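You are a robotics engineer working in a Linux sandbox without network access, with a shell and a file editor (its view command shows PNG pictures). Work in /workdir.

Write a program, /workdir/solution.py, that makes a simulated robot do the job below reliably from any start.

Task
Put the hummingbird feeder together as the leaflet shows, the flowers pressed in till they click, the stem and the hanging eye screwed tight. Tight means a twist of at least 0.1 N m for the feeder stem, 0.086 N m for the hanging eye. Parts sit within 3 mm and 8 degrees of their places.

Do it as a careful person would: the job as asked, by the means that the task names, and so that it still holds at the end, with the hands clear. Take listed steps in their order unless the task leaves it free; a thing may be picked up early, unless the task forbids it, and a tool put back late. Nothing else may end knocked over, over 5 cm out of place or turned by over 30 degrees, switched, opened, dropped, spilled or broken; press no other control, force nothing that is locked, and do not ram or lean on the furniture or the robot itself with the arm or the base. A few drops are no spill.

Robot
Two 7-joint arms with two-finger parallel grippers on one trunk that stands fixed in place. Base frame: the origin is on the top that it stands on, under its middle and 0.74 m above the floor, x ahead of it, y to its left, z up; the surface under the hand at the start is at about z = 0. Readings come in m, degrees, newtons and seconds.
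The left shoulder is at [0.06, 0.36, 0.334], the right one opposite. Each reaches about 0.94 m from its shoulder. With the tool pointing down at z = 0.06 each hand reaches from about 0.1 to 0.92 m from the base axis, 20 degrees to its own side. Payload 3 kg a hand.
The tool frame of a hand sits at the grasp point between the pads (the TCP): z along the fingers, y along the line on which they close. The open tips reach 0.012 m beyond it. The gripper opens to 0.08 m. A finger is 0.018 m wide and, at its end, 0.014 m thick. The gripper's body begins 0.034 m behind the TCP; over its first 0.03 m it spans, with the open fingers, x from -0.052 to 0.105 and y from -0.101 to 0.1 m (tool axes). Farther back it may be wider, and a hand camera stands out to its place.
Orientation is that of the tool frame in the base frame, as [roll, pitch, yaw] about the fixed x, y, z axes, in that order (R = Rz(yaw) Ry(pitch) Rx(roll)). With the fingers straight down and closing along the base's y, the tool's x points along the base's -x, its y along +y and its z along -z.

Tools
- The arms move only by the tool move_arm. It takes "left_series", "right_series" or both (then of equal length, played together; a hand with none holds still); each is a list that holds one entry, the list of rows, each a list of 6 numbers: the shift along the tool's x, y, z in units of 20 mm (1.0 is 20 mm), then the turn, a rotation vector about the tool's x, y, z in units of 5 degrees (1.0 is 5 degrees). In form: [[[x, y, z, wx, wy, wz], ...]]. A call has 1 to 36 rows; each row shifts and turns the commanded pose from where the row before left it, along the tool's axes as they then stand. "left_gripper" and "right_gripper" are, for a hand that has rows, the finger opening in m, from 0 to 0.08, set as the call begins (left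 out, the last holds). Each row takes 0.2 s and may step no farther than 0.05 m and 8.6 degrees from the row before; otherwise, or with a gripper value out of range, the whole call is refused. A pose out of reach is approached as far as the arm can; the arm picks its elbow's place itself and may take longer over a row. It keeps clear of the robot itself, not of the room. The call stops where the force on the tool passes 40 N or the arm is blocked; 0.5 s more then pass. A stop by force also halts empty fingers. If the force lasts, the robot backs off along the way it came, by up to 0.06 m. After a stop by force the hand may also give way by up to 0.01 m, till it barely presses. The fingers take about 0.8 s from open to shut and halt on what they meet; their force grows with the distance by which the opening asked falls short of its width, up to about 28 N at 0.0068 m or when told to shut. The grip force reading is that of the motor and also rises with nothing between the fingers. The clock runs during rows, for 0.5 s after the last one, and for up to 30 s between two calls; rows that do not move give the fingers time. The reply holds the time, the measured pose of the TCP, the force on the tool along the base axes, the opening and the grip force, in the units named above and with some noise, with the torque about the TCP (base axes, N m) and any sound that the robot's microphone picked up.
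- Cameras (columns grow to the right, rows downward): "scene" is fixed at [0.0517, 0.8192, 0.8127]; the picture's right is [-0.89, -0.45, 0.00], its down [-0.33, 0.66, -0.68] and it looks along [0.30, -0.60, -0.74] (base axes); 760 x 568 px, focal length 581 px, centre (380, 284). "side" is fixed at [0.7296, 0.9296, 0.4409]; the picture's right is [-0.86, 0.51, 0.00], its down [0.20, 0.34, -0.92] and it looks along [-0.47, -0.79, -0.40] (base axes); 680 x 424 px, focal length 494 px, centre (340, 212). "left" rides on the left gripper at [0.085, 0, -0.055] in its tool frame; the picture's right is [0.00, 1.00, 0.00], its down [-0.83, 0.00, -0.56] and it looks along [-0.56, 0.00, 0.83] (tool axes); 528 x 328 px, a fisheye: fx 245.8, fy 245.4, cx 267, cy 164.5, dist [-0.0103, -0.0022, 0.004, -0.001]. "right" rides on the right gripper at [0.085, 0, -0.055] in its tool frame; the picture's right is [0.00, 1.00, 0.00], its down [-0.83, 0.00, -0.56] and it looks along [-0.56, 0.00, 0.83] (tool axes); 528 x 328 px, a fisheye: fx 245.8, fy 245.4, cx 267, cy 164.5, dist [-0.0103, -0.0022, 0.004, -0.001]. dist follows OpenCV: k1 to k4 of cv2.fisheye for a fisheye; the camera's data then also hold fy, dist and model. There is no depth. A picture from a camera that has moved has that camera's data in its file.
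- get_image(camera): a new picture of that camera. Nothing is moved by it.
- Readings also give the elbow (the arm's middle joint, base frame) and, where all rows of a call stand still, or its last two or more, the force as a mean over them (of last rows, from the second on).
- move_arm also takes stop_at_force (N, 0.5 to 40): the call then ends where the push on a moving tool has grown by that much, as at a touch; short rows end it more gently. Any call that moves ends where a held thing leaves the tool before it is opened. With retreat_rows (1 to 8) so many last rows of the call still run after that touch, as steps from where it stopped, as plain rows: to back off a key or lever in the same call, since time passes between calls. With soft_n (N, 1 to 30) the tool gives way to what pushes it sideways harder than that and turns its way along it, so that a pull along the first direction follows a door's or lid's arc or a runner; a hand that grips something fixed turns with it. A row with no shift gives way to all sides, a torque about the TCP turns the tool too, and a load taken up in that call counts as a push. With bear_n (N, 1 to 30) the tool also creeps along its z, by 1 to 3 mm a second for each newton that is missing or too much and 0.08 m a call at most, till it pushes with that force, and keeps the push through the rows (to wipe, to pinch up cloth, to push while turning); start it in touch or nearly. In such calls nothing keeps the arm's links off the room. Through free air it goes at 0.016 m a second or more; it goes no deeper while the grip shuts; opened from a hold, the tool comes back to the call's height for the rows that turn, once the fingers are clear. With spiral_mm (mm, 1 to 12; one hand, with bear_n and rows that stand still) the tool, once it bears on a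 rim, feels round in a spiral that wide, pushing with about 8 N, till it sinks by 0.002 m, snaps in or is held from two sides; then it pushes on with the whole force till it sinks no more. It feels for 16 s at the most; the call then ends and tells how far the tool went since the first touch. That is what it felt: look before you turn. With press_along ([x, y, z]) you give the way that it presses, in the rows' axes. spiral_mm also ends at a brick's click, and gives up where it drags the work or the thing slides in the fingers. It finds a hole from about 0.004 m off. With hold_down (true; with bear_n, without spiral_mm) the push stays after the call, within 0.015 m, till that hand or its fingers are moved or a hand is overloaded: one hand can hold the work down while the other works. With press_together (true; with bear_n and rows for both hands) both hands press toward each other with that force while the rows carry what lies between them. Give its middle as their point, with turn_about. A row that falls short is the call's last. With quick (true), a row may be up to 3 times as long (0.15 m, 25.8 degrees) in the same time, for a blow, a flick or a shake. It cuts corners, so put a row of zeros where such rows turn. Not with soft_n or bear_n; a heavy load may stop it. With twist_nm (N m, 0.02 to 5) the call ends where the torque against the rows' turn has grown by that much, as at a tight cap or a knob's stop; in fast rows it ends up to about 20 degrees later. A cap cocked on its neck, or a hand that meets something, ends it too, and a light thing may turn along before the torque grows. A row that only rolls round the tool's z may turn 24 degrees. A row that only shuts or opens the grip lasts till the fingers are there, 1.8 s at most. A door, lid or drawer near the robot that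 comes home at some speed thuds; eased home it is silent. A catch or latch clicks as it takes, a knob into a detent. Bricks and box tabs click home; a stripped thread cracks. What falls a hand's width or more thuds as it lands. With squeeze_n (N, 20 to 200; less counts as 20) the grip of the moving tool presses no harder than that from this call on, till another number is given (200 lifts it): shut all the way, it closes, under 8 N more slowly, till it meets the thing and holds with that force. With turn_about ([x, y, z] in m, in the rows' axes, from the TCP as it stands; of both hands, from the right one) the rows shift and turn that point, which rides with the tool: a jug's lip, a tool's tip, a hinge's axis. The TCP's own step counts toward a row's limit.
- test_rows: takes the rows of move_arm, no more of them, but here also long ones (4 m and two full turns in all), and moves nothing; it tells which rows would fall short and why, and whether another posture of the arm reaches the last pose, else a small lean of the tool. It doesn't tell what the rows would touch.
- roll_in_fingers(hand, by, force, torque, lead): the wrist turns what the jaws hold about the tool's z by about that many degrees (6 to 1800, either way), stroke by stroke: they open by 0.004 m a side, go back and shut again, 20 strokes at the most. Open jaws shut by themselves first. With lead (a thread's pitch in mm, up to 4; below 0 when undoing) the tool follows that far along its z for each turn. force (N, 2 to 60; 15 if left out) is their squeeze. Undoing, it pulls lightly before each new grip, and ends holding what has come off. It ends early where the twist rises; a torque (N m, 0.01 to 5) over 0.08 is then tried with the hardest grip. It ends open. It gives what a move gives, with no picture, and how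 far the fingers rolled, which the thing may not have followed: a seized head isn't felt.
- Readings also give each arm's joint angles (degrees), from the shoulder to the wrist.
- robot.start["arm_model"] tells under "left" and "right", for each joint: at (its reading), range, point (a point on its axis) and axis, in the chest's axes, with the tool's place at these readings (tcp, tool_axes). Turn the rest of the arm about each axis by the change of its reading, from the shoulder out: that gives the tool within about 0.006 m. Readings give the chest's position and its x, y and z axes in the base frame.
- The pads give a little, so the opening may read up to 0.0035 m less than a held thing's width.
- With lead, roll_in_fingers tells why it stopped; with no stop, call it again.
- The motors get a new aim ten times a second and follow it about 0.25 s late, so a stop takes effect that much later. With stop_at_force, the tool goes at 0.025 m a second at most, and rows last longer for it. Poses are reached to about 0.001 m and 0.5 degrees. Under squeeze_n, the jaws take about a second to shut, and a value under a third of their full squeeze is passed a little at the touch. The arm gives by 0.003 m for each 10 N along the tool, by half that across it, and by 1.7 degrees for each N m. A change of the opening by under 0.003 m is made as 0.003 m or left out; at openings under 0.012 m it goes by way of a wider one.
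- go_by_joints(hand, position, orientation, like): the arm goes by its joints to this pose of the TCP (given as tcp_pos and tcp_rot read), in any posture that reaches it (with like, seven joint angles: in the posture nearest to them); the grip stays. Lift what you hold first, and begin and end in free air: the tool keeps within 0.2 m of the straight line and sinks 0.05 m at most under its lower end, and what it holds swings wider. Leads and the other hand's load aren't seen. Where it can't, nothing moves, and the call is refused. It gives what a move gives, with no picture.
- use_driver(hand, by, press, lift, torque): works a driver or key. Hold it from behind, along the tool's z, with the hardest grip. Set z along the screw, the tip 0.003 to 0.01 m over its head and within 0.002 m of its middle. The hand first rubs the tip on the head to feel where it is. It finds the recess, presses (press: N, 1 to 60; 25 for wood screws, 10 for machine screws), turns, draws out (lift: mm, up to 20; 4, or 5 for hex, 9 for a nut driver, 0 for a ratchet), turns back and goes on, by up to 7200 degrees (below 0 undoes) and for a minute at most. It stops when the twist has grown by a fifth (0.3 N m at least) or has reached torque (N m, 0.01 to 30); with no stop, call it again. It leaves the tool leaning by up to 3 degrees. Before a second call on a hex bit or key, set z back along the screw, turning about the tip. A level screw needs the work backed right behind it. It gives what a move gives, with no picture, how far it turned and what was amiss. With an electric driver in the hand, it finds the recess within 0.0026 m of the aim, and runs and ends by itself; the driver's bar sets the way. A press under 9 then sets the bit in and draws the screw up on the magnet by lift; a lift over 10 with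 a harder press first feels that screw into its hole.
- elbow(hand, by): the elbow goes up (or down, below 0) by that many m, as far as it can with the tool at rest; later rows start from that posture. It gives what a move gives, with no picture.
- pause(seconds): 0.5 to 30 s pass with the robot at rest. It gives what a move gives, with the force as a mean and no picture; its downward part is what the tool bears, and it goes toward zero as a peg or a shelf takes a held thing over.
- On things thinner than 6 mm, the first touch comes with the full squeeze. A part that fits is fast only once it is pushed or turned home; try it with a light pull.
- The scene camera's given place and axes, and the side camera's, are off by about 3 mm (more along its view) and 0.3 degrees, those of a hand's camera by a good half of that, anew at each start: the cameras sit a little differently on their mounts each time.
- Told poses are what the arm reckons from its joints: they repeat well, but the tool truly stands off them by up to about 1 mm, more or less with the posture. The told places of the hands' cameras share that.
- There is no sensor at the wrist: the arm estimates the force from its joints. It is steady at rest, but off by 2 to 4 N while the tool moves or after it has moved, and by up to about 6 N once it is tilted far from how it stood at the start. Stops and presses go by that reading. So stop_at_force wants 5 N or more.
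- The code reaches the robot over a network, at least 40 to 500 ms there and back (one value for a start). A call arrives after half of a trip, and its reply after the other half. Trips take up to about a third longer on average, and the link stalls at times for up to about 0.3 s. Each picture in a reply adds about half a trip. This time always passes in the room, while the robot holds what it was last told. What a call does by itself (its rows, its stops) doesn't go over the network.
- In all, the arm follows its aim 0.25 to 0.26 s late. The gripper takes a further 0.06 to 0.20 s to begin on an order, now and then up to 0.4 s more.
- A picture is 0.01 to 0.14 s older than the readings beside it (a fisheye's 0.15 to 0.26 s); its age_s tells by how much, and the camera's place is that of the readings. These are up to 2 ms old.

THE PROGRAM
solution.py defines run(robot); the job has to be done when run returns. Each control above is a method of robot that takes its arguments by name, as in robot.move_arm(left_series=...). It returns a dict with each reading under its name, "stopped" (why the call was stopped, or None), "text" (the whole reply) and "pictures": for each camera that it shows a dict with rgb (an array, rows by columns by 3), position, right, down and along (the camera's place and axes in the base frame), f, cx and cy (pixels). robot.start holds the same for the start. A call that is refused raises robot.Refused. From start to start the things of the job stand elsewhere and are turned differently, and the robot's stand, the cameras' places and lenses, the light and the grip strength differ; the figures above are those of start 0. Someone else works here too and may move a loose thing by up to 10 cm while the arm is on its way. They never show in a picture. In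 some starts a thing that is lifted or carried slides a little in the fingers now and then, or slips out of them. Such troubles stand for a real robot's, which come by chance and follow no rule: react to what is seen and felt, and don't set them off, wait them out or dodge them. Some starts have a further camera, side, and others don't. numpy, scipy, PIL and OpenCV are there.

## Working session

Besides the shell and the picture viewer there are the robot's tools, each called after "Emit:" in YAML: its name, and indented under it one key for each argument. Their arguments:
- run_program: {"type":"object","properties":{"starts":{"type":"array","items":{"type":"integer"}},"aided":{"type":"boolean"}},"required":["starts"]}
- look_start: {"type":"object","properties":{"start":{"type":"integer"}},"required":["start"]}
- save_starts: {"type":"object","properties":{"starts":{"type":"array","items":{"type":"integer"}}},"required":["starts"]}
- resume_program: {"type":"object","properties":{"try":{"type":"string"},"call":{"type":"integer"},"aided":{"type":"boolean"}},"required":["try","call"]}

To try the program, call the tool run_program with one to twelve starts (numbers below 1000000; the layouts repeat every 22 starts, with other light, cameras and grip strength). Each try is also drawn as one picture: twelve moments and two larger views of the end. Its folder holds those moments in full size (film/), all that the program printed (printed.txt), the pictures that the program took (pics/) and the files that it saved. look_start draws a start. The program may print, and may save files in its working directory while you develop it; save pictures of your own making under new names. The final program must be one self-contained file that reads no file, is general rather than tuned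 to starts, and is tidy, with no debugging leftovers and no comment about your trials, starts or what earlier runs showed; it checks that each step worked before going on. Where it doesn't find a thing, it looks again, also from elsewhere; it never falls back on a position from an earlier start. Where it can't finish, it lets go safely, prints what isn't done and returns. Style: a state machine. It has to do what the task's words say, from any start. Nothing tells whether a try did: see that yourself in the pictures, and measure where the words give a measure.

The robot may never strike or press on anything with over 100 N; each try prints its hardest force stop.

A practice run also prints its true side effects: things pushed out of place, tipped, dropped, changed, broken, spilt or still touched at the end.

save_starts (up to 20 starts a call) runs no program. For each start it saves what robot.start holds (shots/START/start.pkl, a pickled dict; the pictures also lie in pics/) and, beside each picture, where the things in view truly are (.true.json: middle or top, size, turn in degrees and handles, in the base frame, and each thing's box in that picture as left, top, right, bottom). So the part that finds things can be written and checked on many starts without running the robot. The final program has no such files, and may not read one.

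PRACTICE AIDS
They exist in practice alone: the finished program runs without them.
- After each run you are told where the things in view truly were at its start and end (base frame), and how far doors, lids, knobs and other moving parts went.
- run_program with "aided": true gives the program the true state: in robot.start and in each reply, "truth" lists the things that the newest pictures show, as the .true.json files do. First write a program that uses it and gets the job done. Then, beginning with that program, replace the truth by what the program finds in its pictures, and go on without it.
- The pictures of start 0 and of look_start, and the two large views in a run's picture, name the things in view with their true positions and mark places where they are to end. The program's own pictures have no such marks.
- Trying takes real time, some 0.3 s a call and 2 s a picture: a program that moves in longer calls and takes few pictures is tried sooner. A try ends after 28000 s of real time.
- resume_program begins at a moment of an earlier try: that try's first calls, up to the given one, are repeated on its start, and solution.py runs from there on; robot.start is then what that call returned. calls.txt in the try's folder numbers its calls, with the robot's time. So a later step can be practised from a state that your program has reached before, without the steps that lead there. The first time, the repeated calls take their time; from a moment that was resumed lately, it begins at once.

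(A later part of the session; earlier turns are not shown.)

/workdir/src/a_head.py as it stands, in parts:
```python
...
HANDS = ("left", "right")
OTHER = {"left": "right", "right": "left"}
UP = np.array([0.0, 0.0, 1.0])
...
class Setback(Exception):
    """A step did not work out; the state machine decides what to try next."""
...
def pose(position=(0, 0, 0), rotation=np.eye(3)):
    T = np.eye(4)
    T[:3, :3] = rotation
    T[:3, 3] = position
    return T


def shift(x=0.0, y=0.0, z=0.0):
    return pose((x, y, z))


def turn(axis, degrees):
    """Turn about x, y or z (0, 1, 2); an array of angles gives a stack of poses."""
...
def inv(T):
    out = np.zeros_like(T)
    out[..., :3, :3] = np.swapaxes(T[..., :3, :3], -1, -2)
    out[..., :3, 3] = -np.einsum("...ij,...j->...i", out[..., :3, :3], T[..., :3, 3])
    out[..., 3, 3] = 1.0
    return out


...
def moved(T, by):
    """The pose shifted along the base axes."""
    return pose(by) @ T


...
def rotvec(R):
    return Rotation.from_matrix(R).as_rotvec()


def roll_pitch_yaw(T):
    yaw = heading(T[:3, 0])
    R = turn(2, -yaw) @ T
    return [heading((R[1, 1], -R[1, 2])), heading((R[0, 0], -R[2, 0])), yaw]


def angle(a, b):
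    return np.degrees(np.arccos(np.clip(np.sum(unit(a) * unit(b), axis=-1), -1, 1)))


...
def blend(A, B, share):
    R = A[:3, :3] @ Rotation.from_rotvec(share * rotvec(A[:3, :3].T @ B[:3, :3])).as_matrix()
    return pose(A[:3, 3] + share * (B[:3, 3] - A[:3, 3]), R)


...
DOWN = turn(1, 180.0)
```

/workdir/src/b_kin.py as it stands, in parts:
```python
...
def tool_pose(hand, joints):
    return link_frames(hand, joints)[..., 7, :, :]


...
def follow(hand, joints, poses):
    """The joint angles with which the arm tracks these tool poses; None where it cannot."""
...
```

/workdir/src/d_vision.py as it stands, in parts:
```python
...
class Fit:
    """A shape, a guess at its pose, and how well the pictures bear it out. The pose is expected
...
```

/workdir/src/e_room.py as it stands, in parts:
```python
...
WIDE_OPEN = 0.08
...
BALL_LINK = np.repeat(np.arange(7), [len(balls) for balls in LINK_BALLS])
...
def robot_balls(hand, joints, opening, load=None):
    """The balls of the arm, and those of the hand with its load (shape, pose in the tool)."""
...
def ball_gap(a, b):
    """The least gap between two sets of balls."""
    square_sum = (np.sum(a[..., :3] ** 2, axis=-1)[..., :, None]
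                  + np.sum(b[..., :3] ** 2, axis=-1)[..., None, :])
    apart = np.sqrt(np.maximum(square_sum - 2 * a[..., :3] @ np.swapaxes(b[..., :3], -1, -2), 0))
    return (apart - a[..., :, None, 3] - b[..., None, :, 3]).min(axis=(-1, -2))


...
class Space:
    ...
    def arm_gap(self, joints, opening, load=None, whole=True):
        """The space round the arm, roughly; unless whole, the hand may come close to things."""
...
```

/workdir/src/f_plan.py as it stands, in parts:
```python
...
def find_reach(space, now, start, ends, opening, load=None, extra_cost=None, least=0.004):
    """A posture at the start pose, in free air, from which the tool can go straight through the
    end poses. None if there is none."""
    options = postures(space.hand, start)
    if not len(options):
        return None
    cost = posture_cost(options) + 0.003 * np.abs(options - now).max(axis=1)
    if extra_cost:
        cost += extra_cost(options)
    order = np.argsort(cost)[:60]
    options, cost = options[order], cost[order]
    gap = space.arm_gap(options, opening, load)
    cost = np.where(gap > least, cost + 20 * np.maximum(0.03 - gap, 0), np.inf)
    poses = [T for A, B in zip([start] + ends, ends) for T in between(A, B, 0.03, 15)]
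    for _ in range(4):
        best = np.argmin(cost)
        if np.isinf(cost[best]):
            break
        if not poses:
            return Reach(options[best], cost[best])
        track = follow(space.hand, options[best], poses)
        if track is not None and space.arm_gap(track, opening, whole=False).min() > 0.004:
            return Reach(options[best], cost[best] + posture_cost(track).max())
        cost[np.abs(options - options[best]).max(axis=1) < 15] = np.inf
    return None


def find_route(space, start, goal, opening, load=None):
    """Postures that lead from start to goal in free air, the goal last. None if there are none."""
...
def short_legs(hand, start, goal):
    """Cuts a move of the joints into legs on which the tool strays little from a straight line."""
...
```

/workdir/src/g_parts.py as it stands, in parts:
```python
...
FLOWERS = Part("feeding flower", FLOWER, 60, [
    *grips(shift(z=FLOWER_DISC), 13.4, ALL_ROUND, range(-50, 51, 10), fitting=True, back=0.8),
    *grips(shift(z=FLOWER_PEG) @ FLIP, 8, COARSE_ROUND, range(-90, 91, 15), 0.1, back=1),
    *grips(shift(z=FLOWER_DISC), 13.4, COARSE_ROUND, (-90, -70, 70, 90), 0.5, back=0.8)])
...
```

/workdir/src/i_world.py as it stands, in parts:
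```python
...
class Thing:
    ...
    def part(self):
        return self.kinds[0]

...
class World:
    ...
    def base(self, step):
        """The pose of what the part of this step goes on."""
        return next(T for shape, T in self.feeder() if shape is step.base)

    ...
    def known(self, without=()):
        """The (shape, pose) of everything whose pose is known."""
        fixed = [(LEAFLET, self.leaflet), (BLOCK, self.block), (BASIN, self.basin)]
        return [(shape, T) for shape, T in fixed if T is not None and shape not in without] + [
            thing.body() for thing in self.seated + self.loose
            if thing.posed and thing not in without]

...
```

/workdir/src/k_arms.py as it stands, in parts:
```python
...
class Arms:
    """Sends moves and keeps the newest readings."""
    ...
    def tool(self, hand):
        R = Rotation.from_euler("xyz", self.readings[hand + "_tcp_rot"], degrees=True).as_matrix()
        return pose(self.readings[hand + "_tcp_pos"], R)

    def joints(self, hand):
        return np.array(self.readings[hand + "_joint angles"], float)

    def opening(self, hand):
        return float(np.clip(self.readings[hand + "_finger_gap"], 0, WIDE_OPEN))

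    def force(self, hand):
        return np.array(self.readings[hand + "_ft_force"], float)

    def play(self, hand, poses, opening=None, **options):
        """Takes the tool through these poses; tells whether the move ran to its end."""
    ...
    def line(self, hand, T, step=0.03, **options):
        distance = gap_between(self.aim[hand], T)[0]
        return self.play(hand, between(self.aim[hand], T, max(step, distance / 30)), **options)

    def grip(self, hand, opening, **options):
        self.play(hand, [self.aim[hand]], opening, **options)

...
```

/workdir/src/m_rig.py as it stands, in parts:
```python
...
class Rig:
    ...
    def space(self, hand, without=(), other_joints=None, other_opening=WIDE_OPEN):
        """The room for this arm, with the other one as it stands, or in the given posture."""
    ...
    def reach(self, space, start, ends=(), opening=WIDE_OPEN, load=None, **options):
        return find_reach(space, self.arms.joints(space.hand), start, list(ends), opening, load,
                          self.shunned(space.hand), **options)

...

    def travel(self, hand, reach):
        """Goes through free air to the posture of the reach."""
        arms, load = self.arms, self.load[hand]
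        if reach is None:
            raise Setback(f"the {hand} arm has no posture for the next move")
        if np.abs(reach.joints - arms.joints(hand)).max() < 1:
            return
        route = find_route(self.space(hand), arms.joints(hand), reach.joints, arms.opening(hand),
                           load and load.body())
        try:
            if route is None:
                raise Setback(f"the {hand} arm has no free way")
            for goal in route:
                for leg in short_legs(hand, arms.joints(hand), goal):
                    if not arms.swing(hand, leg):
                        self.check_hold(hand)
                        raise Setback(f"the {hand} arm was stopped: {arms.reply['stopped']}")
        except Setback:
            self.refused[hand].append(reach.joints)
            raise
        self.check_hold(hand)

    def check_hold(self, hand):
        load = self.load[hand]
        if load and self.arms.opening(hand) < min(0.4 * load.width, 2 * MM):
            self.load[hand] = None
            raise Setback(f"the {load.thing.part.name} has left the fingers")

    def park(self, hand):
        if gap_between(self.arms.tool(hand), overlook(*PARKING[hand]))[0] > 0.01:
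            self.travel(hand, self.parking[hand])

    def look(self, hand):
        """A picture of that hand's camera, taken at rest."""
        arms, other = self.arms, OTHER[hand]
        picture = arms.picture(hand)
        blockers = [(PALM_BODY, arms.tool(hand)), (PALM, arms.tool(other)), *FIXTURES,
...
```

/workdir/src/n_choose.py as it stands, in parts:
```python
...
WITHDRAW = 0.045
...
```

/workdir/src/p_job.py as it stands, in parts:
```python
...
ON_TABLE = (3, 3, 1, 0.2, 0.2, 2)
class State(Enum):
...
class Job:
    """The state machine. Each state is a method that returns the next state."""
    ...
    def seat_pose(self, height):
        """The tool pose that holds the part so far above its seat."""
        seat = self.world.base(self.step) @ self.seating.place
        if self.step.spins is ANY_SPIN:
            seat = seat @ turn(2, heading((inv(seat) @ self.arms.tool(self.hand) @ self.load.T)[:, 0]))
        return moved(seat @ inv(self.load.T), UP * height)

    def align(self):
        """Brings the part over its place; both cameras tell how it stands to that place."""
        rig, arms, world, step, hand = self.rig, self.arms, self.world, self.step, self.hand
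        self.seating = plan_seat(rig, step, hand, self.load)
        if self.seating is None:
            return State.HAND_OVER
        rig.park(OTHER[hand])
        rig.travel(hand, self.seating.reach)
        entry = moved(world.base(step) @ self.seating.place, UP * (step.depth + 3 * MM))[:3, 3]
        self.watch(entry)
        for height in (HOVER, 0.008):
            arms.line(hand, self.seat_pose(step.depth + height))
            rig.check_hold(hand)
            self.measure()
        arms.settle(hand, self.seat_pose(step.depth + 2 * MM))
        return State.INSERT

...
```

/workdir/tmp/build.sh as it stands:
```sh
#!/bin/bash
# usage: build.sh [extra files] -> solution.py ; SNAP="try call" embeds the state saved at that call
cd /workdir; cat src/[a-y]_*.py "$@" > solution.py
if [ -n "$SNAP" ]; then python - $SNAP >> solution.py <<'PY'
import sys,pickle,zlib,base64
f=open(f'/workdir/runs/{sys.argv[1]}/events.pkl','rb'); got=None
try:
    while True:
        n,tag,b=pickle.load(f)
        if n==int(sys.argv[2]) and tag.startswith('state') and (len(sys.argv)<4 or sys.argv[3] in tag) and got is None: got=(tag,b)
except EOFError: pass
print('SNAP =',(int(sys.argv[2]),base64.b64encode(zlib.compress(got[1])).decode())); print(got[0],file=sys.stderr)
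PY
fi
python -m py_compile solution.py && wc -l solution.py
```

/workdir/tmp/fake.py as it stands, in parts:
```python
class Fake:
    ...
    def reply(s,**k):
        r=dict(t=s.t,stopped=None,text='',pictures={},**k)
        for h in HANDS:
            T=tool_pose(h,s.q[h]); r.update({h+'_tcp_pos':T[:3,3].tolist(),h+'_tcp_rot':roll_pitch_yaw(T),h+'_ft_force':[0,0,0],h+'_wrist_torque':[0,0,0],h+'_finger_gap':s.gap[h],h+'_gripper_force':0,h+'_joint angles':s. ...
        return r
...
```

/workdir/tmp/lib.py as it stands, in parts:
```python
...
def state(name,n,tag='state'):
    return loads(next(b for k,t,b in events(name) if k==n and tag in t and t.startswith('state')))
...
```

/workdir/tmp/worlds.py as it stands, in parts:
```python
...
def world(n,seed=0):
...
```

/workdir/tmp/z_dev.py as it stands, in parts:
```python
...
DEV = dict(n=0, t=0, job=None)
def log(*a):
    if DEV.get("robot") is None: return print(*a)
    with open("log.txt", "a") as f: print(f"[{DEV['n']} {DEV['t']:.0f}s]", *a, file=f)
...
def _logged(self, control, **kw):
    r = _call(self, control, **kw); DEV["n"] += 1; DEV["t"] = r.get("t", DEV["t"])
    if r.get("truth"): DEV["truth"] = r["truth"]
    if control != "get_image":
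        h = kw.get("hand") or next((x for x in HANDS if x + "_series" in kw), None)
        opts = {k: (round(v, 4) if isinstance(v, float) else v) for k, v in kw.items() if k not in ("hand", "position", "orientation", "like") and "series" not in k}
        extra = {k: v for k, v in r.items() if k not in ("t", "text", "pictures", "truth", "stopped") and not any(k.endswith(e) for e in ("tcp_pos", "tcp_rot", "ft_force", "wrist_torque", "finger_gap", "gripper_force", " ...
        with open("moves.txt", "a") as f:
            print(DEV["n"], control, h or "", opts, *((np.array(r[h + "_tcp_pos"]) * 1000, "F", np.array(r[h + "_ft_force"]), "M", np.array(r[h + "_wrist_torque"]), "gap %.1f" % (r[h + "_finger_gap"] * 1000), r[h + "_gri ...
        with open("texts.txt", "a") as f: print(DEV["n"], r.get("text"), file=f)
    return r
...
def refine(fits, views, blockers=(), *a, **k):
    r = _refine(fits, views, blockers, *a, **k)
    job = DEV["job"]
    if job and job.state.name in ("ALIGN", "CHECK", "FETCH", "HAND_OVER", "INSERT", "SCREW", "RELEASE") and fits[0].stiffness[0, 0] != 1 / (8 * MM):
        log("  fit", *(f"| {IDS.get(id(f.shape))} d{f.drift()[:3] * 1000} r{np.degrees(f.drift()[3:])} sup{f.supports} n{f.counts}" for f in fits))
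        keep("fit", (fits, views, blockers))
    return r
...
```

```bash
cd /workdir; cat runs/014_start4/log.txt
```

```text
[44 68s]   fit | PERCH d[ 0.19  0.09 -0.53] r[-0.18 -0.54  0.26] sup[0.93 0.89 0.82] n[180 170 160]
[51 77s]   fit | PERCH d[1.81 1.55 0.88] r[ 7.15 -0.26 -8.26] sup[0.87] n[83]
[51 77s] FETCH -> PUT_DOWN right cpu 2
[58 88s] PUT_DOWN -> INSPECT  cpu 0
[64 97s] INSPECT -> FETCH ('perch', array([ 0.5 , -0.34,  0.01]), 'tilt 36') cpu 1
[67 104s]   fit | PERCH d[ 0.86 -0.3   0.49] r[ 0.1  -0.09  0.05] sup[0.8  0.91 0.88] n[156 170 167]
[75 114s]   fit | PERCH d[-0.91  0.27 -1.81] r[-0.13  0.08  0.61] sup[0.81] n[56]
[75 114s] FETCH -> ALIGN right cpu 1
[83 128s]   fit | PERCH d[ 0.07 -1.03  0.68] r[-0.22  0.3  -0.02] sup[0.57 0.88] n[ 39 129] | BASIN d[-0.84  1.72 -0.33] r[-0.21  0.1   0.1 ] sup[0.96 0.77] n[278 242]
[87 132s]   fit | PERCH d[ 0.01  0.19 -0.21] r[-0.06 -0.34 -0.25] sup[0.57 0.94] n[ 39 131] | BASIN d[ 0.1  -0.08  0.32] r[ 0.07  0.06 -0.04] sup[0.9  0.59] n[198 146]
[92 138s] ALIGN -> INSERT  cpu 1
[93 140s] rel goal [ 0.17 -0.12 -0.29] [-0.6 -0.4  1. ]
[94 141s] paused [-0.03 -0.02 -0.29] [-0.9 -0.3  0.5]
[100 147s]   fit | PERCH d[ 0.41 -0.01 -0.79] r[-1.09 -0.03 -0.19] sup[0.91 0.95] n[141 143] | BASIN d[-0.17 -0.08 -0.45] r[-0.   -0.06 -0.19] sup[0.93 0.61] n[250 174]
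[100 147s] seat error (np.float64(0.0004253070525816532), np.float64(1.0864918322584916))
[100 147s] INSERT -> CHOOSE  cpu 0
[100 147s] CHOOSE -> INSPECT  cpu 0
[107 164s] INSPECT -> FETCH ('perch', array([ 0.19, -0.08,  0.01]), 'tilt 35') cpu 1
[110 168s]   fit | PERCH d[ 0.21  0.13 -0.84] r[-0.44  0.22 -0.29] sup[0.88 0.9  0.88] n[172 172 169]
[118 178s]   fit | PERCH d[0.13 0.36 0.46] r[ 0.07 -0.04  0.25] sup[0.9] n[134]
[118 178s] FETCH -> ALIGN right cpu 1
[125 189s]   fit | PERCH d[-0.3   0.04 -0.21] r[-0.06 -0.14 -0.18] sup[0.87 0.45] n[130  68] | BASIN d[-0.46  0.18 -0.51] r[ 0.15 -0.12 -0.25] sup[0.76 0.54] n[283 153]
[129 193s]   fit | PERCH d[-0.27  0.04 -0.2 ] r[0.1  0.73 0.01] sup[0.9  0.49] n[135  68] | BASIN d[-0.18 -0.31  0.2 ] r[ 0.07 -0.04  0.09] sup[0.67 0.47] n[177 111]
[134 199s] ALIGN -> INSERT  cpu 1
[135 201s] rel goal [-0.07  0.97 -0.25] [-0.4 -1.5  2.1]
[136 202s] paused [-0.07  0.87 -0.25] [-0.3 -1.5  1.7]
[142 208s]   fit | PERCH d[ 0.7   0.35 -1.01] r[ 1.92  2.01 -0.4 ] sup[0.88 0.78] n[141 119] | BASIN d[ 0.59  0.48 -0.21] r[-0.07 -0.1   0.03] sup[0.8  0.49] n[259 120]
[142 208s] seat error (np.float64(0.0010372884541327405), np.float64(2.933194578063534))
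[142 208s] INSERT -> CHOOSE  cpu 0
[142 208s] CHOOSE -> INSPECT  cpu 0
[150 223s] INSPECT -> FETCH ('perch', array([ 0.54, -0.22,  0.01]), 'tilt 36') cpu 1
[153 228s]   fit | PERCH d[-0.28  1.04 -0.38] r[ 0.18 -0.32  0.14] sup[0.85 0.81 0.86] n[164 153 132]
[162 239s]   fit | PERCH d[ 0.36 -0.5  -1.5 ] r[ 0.69 -0.94  0.09] sup[0.88] n[75]
[162 239s] FETCH -> ALIGN right cpu 1
[169 252s]   fit | PERCH d[ 0.31 -0.16  0.3 ] r[0.34 0.04 0.35] sup[0.88 0.86] n[61 62] | BASIN d[0.46 0.27 0.03] r[-0.13 -0.07  0.04] sup[0.95 0.68] n[232 270]
[173 256s]   fit | PERCH d[-0.37 -0.04 -0.23] r[ 0.56 -0.02 -0.23] sup[0.86 0.86] n[67 68] | BASIN d[0.09 0.28 0.19] r[0.02 0.01 0.03] sup[0.85 0.7 ] n[168 282]
[178 262s] ALIGN -> INSERT  cpu 1
[179 264s] rel goal [ 0.08  0.58 -0.63] [ 0.3 -1.1  1.3]
[180 265s] paused [ 0.18  0.48 -0.63] [ 0.6 -1.1  0.8]
[186 271s]   fit | PERCH d[ 0.74  0.94 -0.81] r[-0.67 -0.96 -0.53] sup[0.61 0.97] n[ 94 116] | BASIN d[ 0.86  0.23 -0.27] r[-0.03 -0.01 -0.22] sup[0.91 0.69] n[213 247]
[186 271s] seat error (np.float64(0.0004262946128440667), np.float64(1.1899996705658307))
[186 271s] INSERT -> CHOOSE  cpu 0
[186 271s] CHOOSE -> INSPECT  cpu 0
[194 288s] INSPECT -> FETCH ('perch', array([ 0.38, -0.28,  0.01]), 'tilt 35') cpu 1
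[197 295s]   fit | PERCH d[ 0.34  0.19 -0.4 ] r[-0.15  0.04 -0.08] sup[0.84 0.82 0.89] n[163 156 167]
[204 306s]   fit | PERCH d[-0.35  0.73 -1.08] r[ 0.07  0.02 -0.42] sup[0.84] n[59]
[204 306s] FETCH -> ALIGN right cpu 1
[211 320s]   fit | PERCH d[-0.7   0.37 -0.16] r[ 1.77  0.98 -4.61] sup[0.47 0.84] n[33 92] | BASIN d[ 0.48  0.23 -0.39] r[ 0.11 -0.11 -0.21] sup[0.91 0.6 ] n[191 232]
[215 323s]   fit | PERCH d[-0.12 -0.23 -0.06] r[ 0.41 -0.57 -0.04] sup[0.64 0.86] n[37 97] | BASIN d[-0.13 -0.14  0.34] r[0.07 0.01 0.05] sup[0.94 0.6 ] n[164 229]
[220 329s] ALIGN -> INSERT  cpu 1
[221 331s] rel goal [ 0.39 -0.19 12.23] [ 0.  -1.2  0. ]
[222 332s] paused [ 0.39 -0.29 12.23] [ 0.2 -1.1 -0.2]
[228 338s]   fit | PERCH d[ 0.97 -0.75 -1.03] r[0.67 0.92 0.97] sup[0.84 0.65] n[121  98] | BASIN d[-0.16  0.27 -0.16] r[0.04 0.04 0.39] sup[0.88 0.59] n[171 207]
[228 338s] seat error (np.float64(0.0010359039526433233), np.float64(1.2351699260348736))
[228 338s] INSERT -> CHOOSE  cpu 0
[228 338s] CHOOSE -> INSPECT  cpu 0
[242 368s] INSPECT -> FETCH ('feeder cover', array([0.12, 0.52, 0.01]), 'tilt 0') cpu 1
[247 380s]   fit | COVER d[-0.86 -0.43 -0.22] r[-0.09  0.04  0.11] sup[0.99 0.98 0.94] n[304 300 291]
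[256 390s]   fit | COVER d[ 0.4  -0.38  0.09] r[-0.09 -0.19  0.05] sup[0.91] n[188]
[256 390s] FETCH -> ALIGN left cpu 2
[259 399s] ALIGN SETBACK go_by_joints was refused: it found no way there; nothing moved
[259 399s] RECOVER -> DONE  cpu 0
```

```bash
cd /workdir; sed -i 's/if k not in ("t", "text", "pictures", "truth", "stopped") and/if k not in ("t", "text", "pictures", "truth", "stopped") and "joints allow" not in k and/' tmp/z_dev.py; sed 's/{"\(right\|left\) joints allow.*//' runs/014_start4/moves.txt | awk '($1>=84 && $1<=97) || ($1>=212 && $1<=226) || $1>=248'; grep -A12 '^221 ' runs/014_start4/texts.txt | cut -c1-600
```

```text
84 move_arm right {} [341.6 289.9  68.6] F [ 0.4 -1.1  1.2] M [ 0.07 -0.01  0.  ] gap 12.3 29.1  
85 pause  {'seconds': 0.5}  
88 move_arm right {} [341.5 290.1  63.6] F [ 0.7 -1.   1.4] M [ 0.01  0.02 -0.01] gap 12.3 28.7  
89 move_arm right {} [341.1 290.1  61.9] F [ 1.4 -0.8  1.1] M [-0.02  0.09 -0.02] gap 12.3 29.0  
90 move_arm right {} [341.  289.3  63.7] F [ 1.4 -0.6 -0.3] M [-0.01  0.11  0.02] gap 12.3 29.1  
91 move_arm right {} [341.5 290.8  62.4] F [ 1.2 -1.  -0.2] M [ 0.04 -0.04  0.07] gap 12.3 29.0  
92 move_arm right {} [340.8 289.3  63.5] F [ 0.3 -0.4 -0.7] M [0.01 0.01 0.08] gap 12.3 29.2  
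93 move_arm right {'stop_at_force': 10} [341.3 289.9  42.5] F [-0.6 -0.4  1. ] M [ 0.04 -0.21  0.  ] gap 12.3 28.7 stopped in row 1 (right hand): the force on the tool changed by as much as was asked; the commanded pose now lies on the row's line, as far along as the tool got 
94 pause  {'seconds': 0.5}  
95 move_arm right {'right_gripper': 0.0213} [341.1 290.   42.4] F [-0.8 -0.3  0.5] M [ 0.05 -0.2   0.01] gap 21.3 0.0  
96 move_arm right {} [341.1 284.2  87.6] F [ 0.  -0.7 -0.7] M [ 0.11 -0.19  0.01] gap 21.3 0.0  
97 move_arm right {'right_gripper': 0.08} [341.  283.8 106.7] F [ 0.7 -1.4 -0.2] M [ 0.09 -0.01  0.  ] gap 80.1 0.1  
212 move_arm right {} [338.  113.1  69.5] F [ 0.7 -2.4  1.3] M [ 0.26 -0.05 -0.04] gap 12.3 29.3  
213 pause  {'seconds': 0.5}  
216 move_arm right {} [339.5 112.6  62.8] F [ 0.5 -1.8  0.3] M [0.11 0.04 0.03] gap 12.3 28.9  
217 move_arm right {} [337.7 113.5  64.1] F [ 0.9 -1.6 -0.5] M [ 0.22  0.06 -0.08] gap 12.3 28.9  
218 move_arm right {} [338.9 113.   63. ] F [ 0.2 -1.3  0.2] M [ 0.17 -0.01 -0.09] gap 12.3 29.0  
219 move_arm right {} [338.9 113.   63. ] F [ 0.2 -1.2  0.2] M [ 0.17 -0.01 -0.1 ] gap 12.3 29.3  
220 move_arm right {} [338.9 113.   63. ] F [ 0.2 -1.3  0.2] M [ 0.17 -0.01 -0.08] gap 12.3 28.8  
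221 move_arm right {'stop_at_force': 10} [339.1 112.9  55.3] F [ 0.  -1.2  0. ] M [ 0.19  0.02 -0.03] gap 12.3 29.2 stopped in row 1 (right hand): the force on the tool changed by as much as was asked; the commanded pose now lies on the row's line, as far along as the tool got 
222 pause  {'seconds': 0.5}  
223 move_arm right {'right_gripper': 0.0213} [339.1 112.8  55.2] F [ 0.  -1.2  0. ] M [ 0.2   0.02 -0.04] gap 21.3 0.1  
224 move_arm right {} [337.8 120.1  99.4] F [-0.2 -0.9 -1.3] M [ 0.2  -0.05 -0.09] gap 21.3 0.0  
225 move_arm right {'right_gripper': 0.08} [337.5 120.8 119.3] F [ 0.1 -1.3 -0.1] M [ 0.16 -0.02 -0.03] gap 79.5 0.0  
226 pause  {'seconds': 0.5}  
248 move_arm left {'left_gripper': 0.05} [121.8 533.6  48.9] F [ 1.7 -1.6  1.7] M [0.22 0.36 0.1 ] gap 50.1 0.1  
249 move_arm left {'stop_at_force': 10} [114.4 521.4  23.4] F [ 1.3 -1.9  1.4] M [0.15 0.28 0.19] gap 50.1 0.0  
250 move_arm left {} [114.4 521.4  22.2] F [ 0.9 -2.3  2.2] M [0.24 0.22 0.21] gap 50.1 0.1  
251 move_arm left {} [114.5 521.4  22.2] F [ 1.2 -1.5  1.5] M [0.17 0.3  0.19] gap 50.1 0.0  
252 move_arm left {} [114.6 520.6  23.1] F [ 1.9 -1.   2.1] M [0.05 0.29 0.16] gap 50.1 0.1  
253 move_arm left {'left_gripper': 0.0} [114.7 520.6  23. ] F [ 1.9 -1.3  2. ] M [0.11 0.24 0.13] gap 33.3 29.5  
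254 move_arm left {} [114.6 521.   93.2] F [ 1.1 -1.2 -1.1] M [0.14 0.23 0.09] gap 33.3 28.6  
255 pause  {'seconds': 0.5}  
257 go_by_joints left {} [573.8 447.7 262. ] F [-0.4 -0.2 -2.1] M [-0.04  0.02  0.11] gap 33.3 28.9  
258 go_by_joints left {} [340.1 201.2 127.2] F [ 2.  -1.2 -0.9] M [0.19 0.34 0.24] gap 33.3 29.1  
259 go_by_joints right {} [ 467.5 -265.4  313.4] F [ 0.6 -1.9 -0.6] M [ 0.2  -0.14  0.02] gap 79.5 0.0  
221 t: 330.9
left_tcp_pos: [0.5112, 0.1744, 0.134]
left_tcp_rot: [-179.9, 16.8, 20.1]
left_ft_force: [2.2, -1.4, 0.8]
left_wrist_torque: [0.14, 0.33, 0.21]
left_finger_gap: 0.0801
left_gripper_force: 0.0
left_joint angles: [9.6, 14.8, 10.0, 130.0, 10.6, 49.0, -148.3]
left_elbow: [0.215, 0.32, 0.6192]
right_tcp_pos: [0.3391, 0.1129, 0.0553]
right_tcp_rot: [179.7, 9.9, 94.1]
right_ft_force: [0.0, -1.2, 0.0]
right_wrist_torque: [0.19, 0.02, -0.03]
```

```bash
cd /workdir; tail -5 runs/014_start4/calls.txt | cut -c1-300; cat > tmp/t22.py <<'E'
exec(open('tmp/lib.py').read())
j=state('014_start4',259,'recover')
print(j.rig.refused, j.arms.joints('right'), j.arms.joints('left'))
q=j.rig.refused['right'][0]; print(tool_pose('right',q), roll_pitch_yaw(tool_pose('right',q)))
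sp=j.rig.space('right')
for k in np.linspace(0,1,11):
    qq=j.arms.joints('right')*(1-k)+k*q
    arm,hand=robot_balls('right',qq,0.08); oarm,ohand=robot_balls('left',j.arms.joints('left'),0.03)
    print(tool_pose('right',qq)[:3,3], sp.arm_gap(qq,0.08), ball_gap(np.r_[arm,hand],np.r_[oarm,ohand]), ball_gap(hand,arm[BALL_LINK<=4]))
E
python tmp/t22.py
```

```text
255 390.3 s pause
256 390.7 s get_image
257 394.0 s go_by_joints
258 396.5 s go_by_joints
259 399.2 s go_by_joints
{'left': [], 'right': [array([ 80.84,  13.79,  -5.98, 135.99, -44.17,  23.74,  95.  ])]} [ 14.6 -16.3   6.  138.8 -19.5  67.3   3.8] [ 91.8   2.6 -58.7 150.2  -5.8  57.9  -8.4]
[[-0.87 -0.34  0.35  0.2 ]
 [-0.32  0.94  0.13  0.15]
 [-0.37 -0.   -0.93  0.14]
 [ 0.    0.    0.    1.  ]] [np.float64(-179.99999999999994), np.float64(21.750000000000004), np.float64(-160.00000000000003)]
[ 0.47 -0.27  0.31] 0.05 0.20584638091289392 0.0583293306915871
[ 0.47 -0.22  0.3 ] 0.05 0.1596704898422504 0.055087155219040944
[ 0.47 -0.17  0.28] 0.05 0.11228291489632954 0.05337278631256772
[ 0.46 -0.12  0.27] 0.05 0.06558582022034669 0.05328550841567652
[ 0.45 -0.07  0.25] 0.014444187158926711 0.02444418715892671 0.05452265482624593
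[ 0.42 -0.03  0.23] -0.013894674059795989 -0.0038946740597959884 0.055659201807485535
[0.39 0.02 0.21] -0.05124326711105845 -0.04124326711105845 0.058593371874594534
[0.36 0.06 0.19] -0.0473737619028599 -0.037373761902859896 0.055465504991070995
[0.31 0.1  0.18] -0.04418685207036931 -0.03418685207036931 0.05002412628102656
[0.26 0.13 0.16] -0.002280127221450344 -0.004140512414798139 0.04535676157528953
[0.2  0.15 0.14] 0.028021298429358254 0.04231266024122504 0.04166669293815841
```

```bash
cd /workdir; cat > tmp/t22.py <<'E'
exec(open('tmp/lib.py').read())
j=state('014_start4',259,'recover')
goal=j.rig.refused['right'][0]; q0=j.rig.parking['right'].joints
sp=j.rig.space('right')
route=find_route(sp,q0,goal,0.08); at=q0; legs=[]
for g in route:
    legs+=short_legs('right',at,g); at=g
at=q0
oarm,ohand=robot_balls('left',j.arms.joints('left'),0.03)
for g in legs:
    print('leg',g.round(),tool_pose('right',g)[:3,3])
    for k in np.linspace(0,1,6):
        qq=at*(1-k)+k*g
        arm,hand=robot_balls('right',qq,0.08)
        print('   ',tool_pose('right',qq)[:3,3], '%.3f %.3f %.3f'%(sp.arm_gap(qq,0.08), ball_gap(np.r_[arm,hand],np.r_[oarm,ohand]), ball_gap(hand,arm[BALL_LINK<=4])))
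    at=g
E
python tmp/t22.py
```

```text
leg [ 14. -16.   7. 139. -19.  67.   3.] [ 0.47 -0.27  0.31]
    [ 0.35 -0.58  0.37] 0.046 0.400 0.046
    [ 0.39 -0.53  0.36] 0.049 0.399 0.049
    [ 0.43 -0.48  0.35] 0.050 0.399 0.052
    [ 0.45 -0.41  0.33] 0.050 0.336 0.056
    [ 0.47 -0.34  0.32] 0.050 0.278 0.060
    [ 0.47 -0.27  0.31] 0.050 0.207 0.059
leg [ 66. -14.   5. 147. -26.  42.  36.] [0.24 0.06 0.27]
    [ 0.47 -0.27  0.31] 0.050 0.207 0.059
    [ 0.45 -0.19  0.3 ] 0.050 0.135 0.056
    [ 0.42 -0.12  0.29] 0.050 0.077 0.054
    [ 0.37 -0.05  0.29] 0.041 0.051 0.053
    [0.31 0.01 0.28] 0.034 0.044 0.053
    [0.24 0.06 0.27] 0.049 0.059 0.054
leg [ 81.  14.  -6. 136. -44.  24.  95.] [0.2  0.15 0.14]
    [0.24 0.06 0.27] 0.049 0.059 0.054
    [0.24 0.08 0.25] 0.037 0.052 0.055
    [0.23 0.1  0.22] 0.031 0.037 0.059
    [0.22 0.12 0.2 ] 0.029 0.028 0.053
    [0.21 0.14 0.17] 0.027 0.030 0.047
    [0.2  0.15 0.14] 0.028 0.042 0.042
```

```bash
cd /workdir; python - <<'E'
s=open('src/e_room.py').read()
s+='''
    def crowding(self, joints):
        """A cost for postures that bring the arm near the other one."""
        arm, hand = robot_balls(self.hand, joints, WIDE_OPEN)
        return 12 * np.maximum(0.12 - ball_gap(np.concatenate([arm, hand], axis=-2),
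                                               self.other_arm), 0)
'''
open('src/e_room.py','w').write(s)
s=open('src/f_plan.py').read()
s=s.replace("""    cost = np.where(gap > least, cost + 20 * np.maximum(0.03 - gap, 0), np.inf)
""","""    cost += np.where(gap > least, 20 * np.maximum(0.03 - gap, 0) + space.crowding(options), np.inf)
""")
open('src/f_plan.py','w').write(s)

s=open('src/m_rig.py').read()
old=s[s.index("    def travel(self"):s.index("    def check_hold")]
new='''    def travel(self, hand, reach):
        """Goes through free air to the posture of the reach."""
        arms, load = self.arms, self.load[hand]
        if reach is None:
            raise Setback(f"the {hand} arm has no posture for the next move")
        if np.abs(reach.joints - arms.joints(hand)).max() < 1:
            return
        space, body = self.space(hand), load and load.body()
        route = find_route(space, arms.joints(hand), reach.joints, arms.opening(hand), body)
        try:
            if route is None:
                raise Setback(f"the {hand} arm has no free way")
            for goal in route:
                for leg in short_legs(hand, arms.joints(hand), goal):
                    self.swing(space, leg, body)
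                    self.check_hold(hand)
                    if arms.reply["stopped"]:
                        raise Setback(f"the {hand} arm was stopped: {arms.reply['stopped']}")
        except Setback:
            self.refused[hand].append(reach.joints)
            raise

    def swing(self, space, goal, body):
        """Goes one leg by the joints or, if the robot declines that, along the tool's way."""
        arms, hand = self.arms, space.hand
        try:
            arms.swing(hand, goal)
        except Setback:
            now = arms.joints(hand)
            poses = list(tool_pose(hand, np.linspace(now, goal, 31)[1:]))
            track = follow(hand, now, poses)
            if track is None or space.arm_gap(track, arms.opening(hand), body).min() < 0.004:
                raise
            arms.play(hand, poses)

'''
s=s.replace(old,new)
open('src/m_rig.py','w').write(s)

s=open('tmp/z_dev.py').read()
s=s.replace('''r["stopped"] or "", extra or "", file=f)''','''(r["stopped"] or "")[:70], extra or "", file=f)''')
s+='''
_play = Arms.play
def _play2(self, hand, poses, opening=None, **o):
    ok = _play(self, hand, poses, opening, **o)
    if ok and DEV.get("robot") is not None:
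        D = self.tool(hand) @ inv(poses[-1])
        with open("moves.txt", "a") as f: print("      off aim", (self.tool(hand)[:3, 3] - poses[-1][:3, 3]) * 1000, np.degrees(rotvec(D[:3, :3])), file=f)
    return ok
Arms.play = _play2
'''
open('tmp/z_dev.py','w').write(s)
E
cat > tmp/x1.py <<'E'
def insert(self):
    a,h,st=self.arms,self.hand,self.step
    goal=self.seat_pose(self.seating.slide)
    rel=lambda tag: log(tag,(a.tool(h)[:3,3]-goal[:3,3])*1000,a.force(h),'gap %.1f'%(a.opening(h)*1000),a.reply.get('stopped'),[l for l in a.reply['text'].split('\n') if 'sound' in l.lower() or 'click' in l.lower()])
    a.line(h,moved(goal,-UP*0.005),stop_at_force=10); rel('lowered')
    if st.part is FLOWERS:
        for n in (10,15,20,25,30):
            a.play(h,[a.aim[h]]*8,bear_n=n); rel('bear %d'%n); a.aim[h]=a.tool(h)
    a.grip(h,self.seating.opening); th=self.load.thing; th.T=self.world.base(st)@self.seating.place; self.rig.load[h]=None
    a.line(h,a.aim[h]@shift(z=-WITHDRAW)); a.line(h,moved(a.aim[h],UP*0.02),opening=0.08)
    views=[self.rig.look(h),self.rig.look(OTHER[h])]
    fs=[Fit(th.part.shape,th.T,(3,3,3,5,5,5)),Fit(st.base,self.world.base(st),ON_TABLE)]
    refine(fs,views,[b for b in self.world.known() if b[0] is not st.base],slack=1.5)
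    log('seat error',(inv(fs[1].T@self.seating.place)@fs[0].T)[:3,3]*1000,angle(fs[0].T[:3,2],UP))
    self.world.seated.append(th)
    return State.CHOOSE if len(self.world.seated)<9 else State.DONE
Job.insert=insert
E
sed -i 's/        arms.settle(hand, self.seat_pose(step.depth + 2 \* MM))/        arms.line(hand, self.seat_pose(step.depth + 3 * MM))/; /arms.settle(hand, T, 0.5 \* MM, 2)/d' src/p_job.py
SNAP="014_start4 256 align" tmp/build.sh tmp/z_dev.py tmp/x1.py
```

```text
2374 solution.py
state align
```

Emit:
resume_program:
  try: "014_start4"
  call: 256
  aided: true

```text
start 4: the program ran to its end; ended at 405 s after 6 calls; force stops 0; side effects: hb cover is still touched; picture: runs/015_start4/film.png
truly, at the start (base frame, m): feeder basin middle [0.34, 0.201, 0.032], turned -91.0 degrees; feeder cover middle [0.114, 0.521, 0.011], turned -167.0 degrees; perch middle [0.515, -0.002, 0.009], turned 67.0 degrees; perch middle [0.376, -0.284, 0.009], turned 108.0 degrees; perch middle [0.542, -0.219, 0.009], turned -48.0 degrees; perch middle [0.192, -0.082, 0.009], turned 88.0 degrees; rain guard middle [0.404, 0.436, 0.024], turned -15.0 degrees; bead middle [0.177, 0.648, 0.009], turned -60.0 degrees; ant moat middle [0.351, 0.674, 0.015], turned 59.0 degrees; feeding flower middle [0.195, -0.19, 0.012], turned -155.0 degrees; feeding flower middle [0.296, 0.054, 0.012], turned -153.0 degrees; feeding flower middle [0.413, 0.057, 0.012], turned -141.0 degrees; feeding flower middle [0.483, -0.111, 0.012], turned -125.0 degrees; feeder stem middle [0.408, -0.068, 0.081], turned -90.0 degrees; hanging eye middle [0.484, 0.57, 0.012], turned -27.0 degrees; leaflet middle [0.675, 0.182, 0.133], turned -92.0 degrees
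truly, at the end (base frame, m): feeder basin middle [0.34, 0.202, 0.032], turned -91.0 degrees; feeder cover middle [0.34, 0.202, 0.115], turned 89.0 degrees; perch middle [0.341, 0.305, 0.028], turned 89.0 degrees; perch middle [0.339, 0.098, 0.028], turned -91.0 degrees; perch middle [0.172, 0.199, 0.02], turned 171.0 degrees; perch middle [0.444, 0.2, 0.028], turned -1.0 degrees; rain guard middle [0.404, 0.436, 0.024], turned -15.0 degrees; bead middle [0.177, 0.648, 0.009], turned -60.0 degrees; ant moat middle [0.351, 0.674, 0.015], turned 59.0 degrees; feeding flower middle [0.195, -0.19, 0.012], turned -155.0 degrees; feeding flower middle [0.296, 0.054, 0.012], turned -153.0 degrees; feeding flower middle [0.413, 0.057, 0.012], turned -141.0 degrees; feeding flower middle [0.483, -0.111, 0.012], turned -125.0 degrees; feeder stem middle [0.408, -0.068, 0.081], turned -90.0 degrees; hanging eye middle [0.484, 0.57, 0.012], turned -27.0 degrees; drying block middle [0.335, -0.105, 0.013], turned -90.0 degrees
seated 4 t 404 cpu 2 ['go_by_joints was refused: it found no way there; nothing moved']
```

```bash
cd /workdir; cat runs/015_start4/log.txt
```

```text
[260 404s] ALIGN SETBACK go_by_joints was refused: it found no way there; nothing moved
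[260 404s] RECOVER -> DONE  cpu 0
```

```bash
cd /workdir; cat runs/015_start4/moves.txt; tail -8 runs/015_start4/calls.txt
```

```text
257 go_by_joints left {} [573.  448.4 261.6] F [ 1.  -0.8 -2.7] M [0.07 0.2  0.18] gap 33.3 28.8  
258 go_by_joints left {} [340. 201. 127.] F [ 2.2 -0.7 -1.1] M [0.1  0.38 0.24] gap 33.3 29.2  
259 go_by_joints right {} [ 467.  -265.3  312.8] F [ 1.1 -1.6  0.3] M [0.29 0.04 0.  ] gap 79.5 0.1  
260 move_arm right {} [369.3 -42.7 285. ] F [ 0.5 -1.9  0. ] M [ 0.32  0.03 -0.02] gap 79.5 0.2  {'right hand out of reach, approached as far as the arm can': 'row 19 (row 19: the arm would meet the other arm; short by 0.008 m and 1.0 degrees)'}
      off aim [ 129.61 -100.54   15.64] [ -8.89   2.88 -12.62]
253 387.2 s move_arm
254 388.5 s move_arm
255 389.9 s pause
256 390.2 s get_image
257 393.6 s go_by_joints
258 396.0 s go_by_joints
259 399.5 s go_by_joints
260 404.4 s move_arm
```

View /workdir/runs/015_start4/film.png

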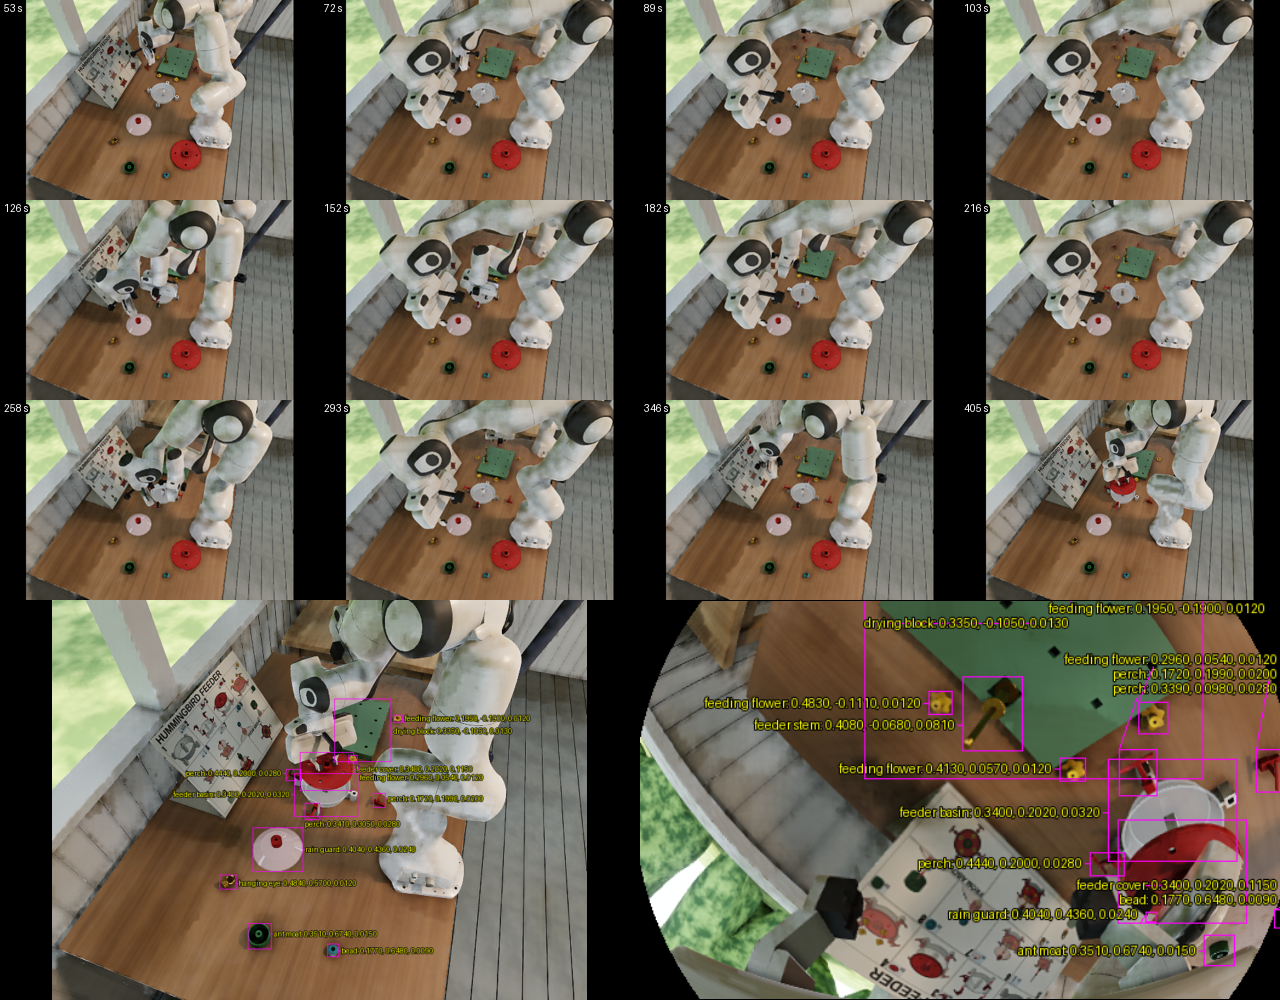

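```bash
cd /workdir; cat > tmp/x3.py <<'E'
def run(robot):
    DEV["robot"]=robot
    rig=Rig(robot); a=rig.arms; rs=np.random.default_rng(1); out=[]
    def rows_of(A,poses):
        rows=[]
        for P,B in zip([A]+poses,poses):
            D=inv(P)@B; rows.append([*(D[:3,3]/0.02),*(np.degrees(rotvec(D[:3,:3]))/5)])
        return np.round(rows,5).tolist()
    for h in HANDS:
        T=a.tool(h); a.line(h,moved(T,UP*(0.4-T[2,3])))
    for i in range(10):
        try:
            rig.park('right')
            T=shift(rs.uniform(0.25,0.5),rs.uniform(-0.05,0.25),rs.uniform(0.25,0.35))@turn(2,rs.uniform(-180,180))@turn(1,rs.uniform(-30,30))@DOWN
            rig.travel('left',rig.reach(rig.space('left'),T))
        except Setback as e:
            log('left',e); continue
        ql=a.joints('left'); larm,lhand=robot_balls('left',ql,0.08)
        q0=a.joints('right'); A=a.tool('right')
        for k in range(40):
            tgt=np.r_[larm[BALL_LINK>=1],lhand[:3]][rs.integers(30),:3]+rs.normal(0,0.07,3); tgt[2]=max(tgt[2]-0.12,0.1)
            B=pose(tgt)@turn(2,rs.uniform(-150,150)+30)@turn(1,rs.uniform(-45,45))@turn(0,rs.uniform(-45,45))@DOWN
            poses=[blend(A,B,s) for s in np.r_[np.linspace(0.05,0.4,8),np.linspace(0.42,1,28)]]
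            tr=follow('right',q0,poses)
            if tr is None: continue
            try: r=robot.test_rows(right_series=[rows_of(A,poses)])
            except robot.Refused as e: log('ref',e); continue
            out.append((ql,tr,r['text'][:900]))
    pickle.dump(out,open('probe.pkl','wb')); print(len(out)); print(out[0][2][-400:])
E
tmp/build.sh tmp/z_dev.py tmp/x3.py
```

```text
2385 solution.py
```

Emit:
run_program:
  starts: [4]
  aided: true

```text
start 4: the program ran to its end; ended at 120 s after 240 calls; force stops 0; side effects: none; picture: runs/016_start4/film.png
truly, at the start (base frame, m): feeder basin middle [0.34, 0.201, 0.032], turned -91.0 degrees; feeder cover middle [0.114, 0.521, 0.011], turned -167.0 degrees; perch middle [0.515, -0.002, 0.009], turned 67.0 degrees; perch middle [0.376, -0.284, 0.009], turned 108.0 degrees; perch middle [0.542, -0.219, 0.009], turned -48.0 degrees; perch middle [0.192, -0.082, 0.009], turned 88.0 degrees; rain guard middle [0.404, 0.436, 0.024], turned -15.0 degrees; bead middle [0.177, 0.648, 0.009], turned -60.0 degrees; ant moat middle [0.351, 0.674, 0.015], turned 59.0 degrees; feeding flower middle [0.195, -0.19, 0.012], turned -155.0 degrees; feeding flower middle [0.296, 0.054, 0.012], turned -153.0 degrees; feeding flower middle [0.413, 0.057, 0.012], turned -141.0 degrees; feeding flower middle [0.483, -0.111, 0.012], turned -125.0 degrees; feeder stem middle [0.408, -0.068, 0.081], turned -90.0 degrees; hanging eye middle [0.484, 0.57, 0.012], turned -27.0 degrees; leaflet middle [0.675, 0.182, 0.133], turned -92.0 degrees
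truly, at the end (base frame, m): feeder basin middle [0.34, 0.201, 0.032], turned -91.0 degrees; feeder cover middle [0.114, 0.521, 0.011], turned -167.0 degrees; perch middle [0.515, -0.002, 0.009], turned 67.0 degrees; perch middle [0.376, -0.284, 0.009], turned 108.0 degrees; perch middle [0.542, -0.219, 0.009], turned -48.0 degrees; perch middle [0.192, -0.082, 0.009], turned 88.0 degrees; rain guard middle [0.404, 0.436, 0.024], turned -15.0 degrees; bead middle [0.177, 0.648, 0.009], turned -60.0 degrees; ant moat middle [0.351, 0.674, 0.015], turned 59.0 degrees; feeding flower middle [0.195, -0.19, 0.012], turned -155.0 degrees; feeding flower middle [0.296, 0.054, 0.012], turned -153.0 degrees; feeding flower middle [0.413, 0.057, 0.012], turned -141.0 degrees; feeding flower middle [0.483, -0.111, 0.012], turned -125.0 degrees; feeder stem middle [0.408, -0.068, 0.081], turned -90.0 degrees; hanging eye middle [0.484, 0.57, 0.012], turned -27.0 degrees; drying block middle [0.335, -0.105, 0.013], turned -90.0 degrees
227
every row is in reach
```

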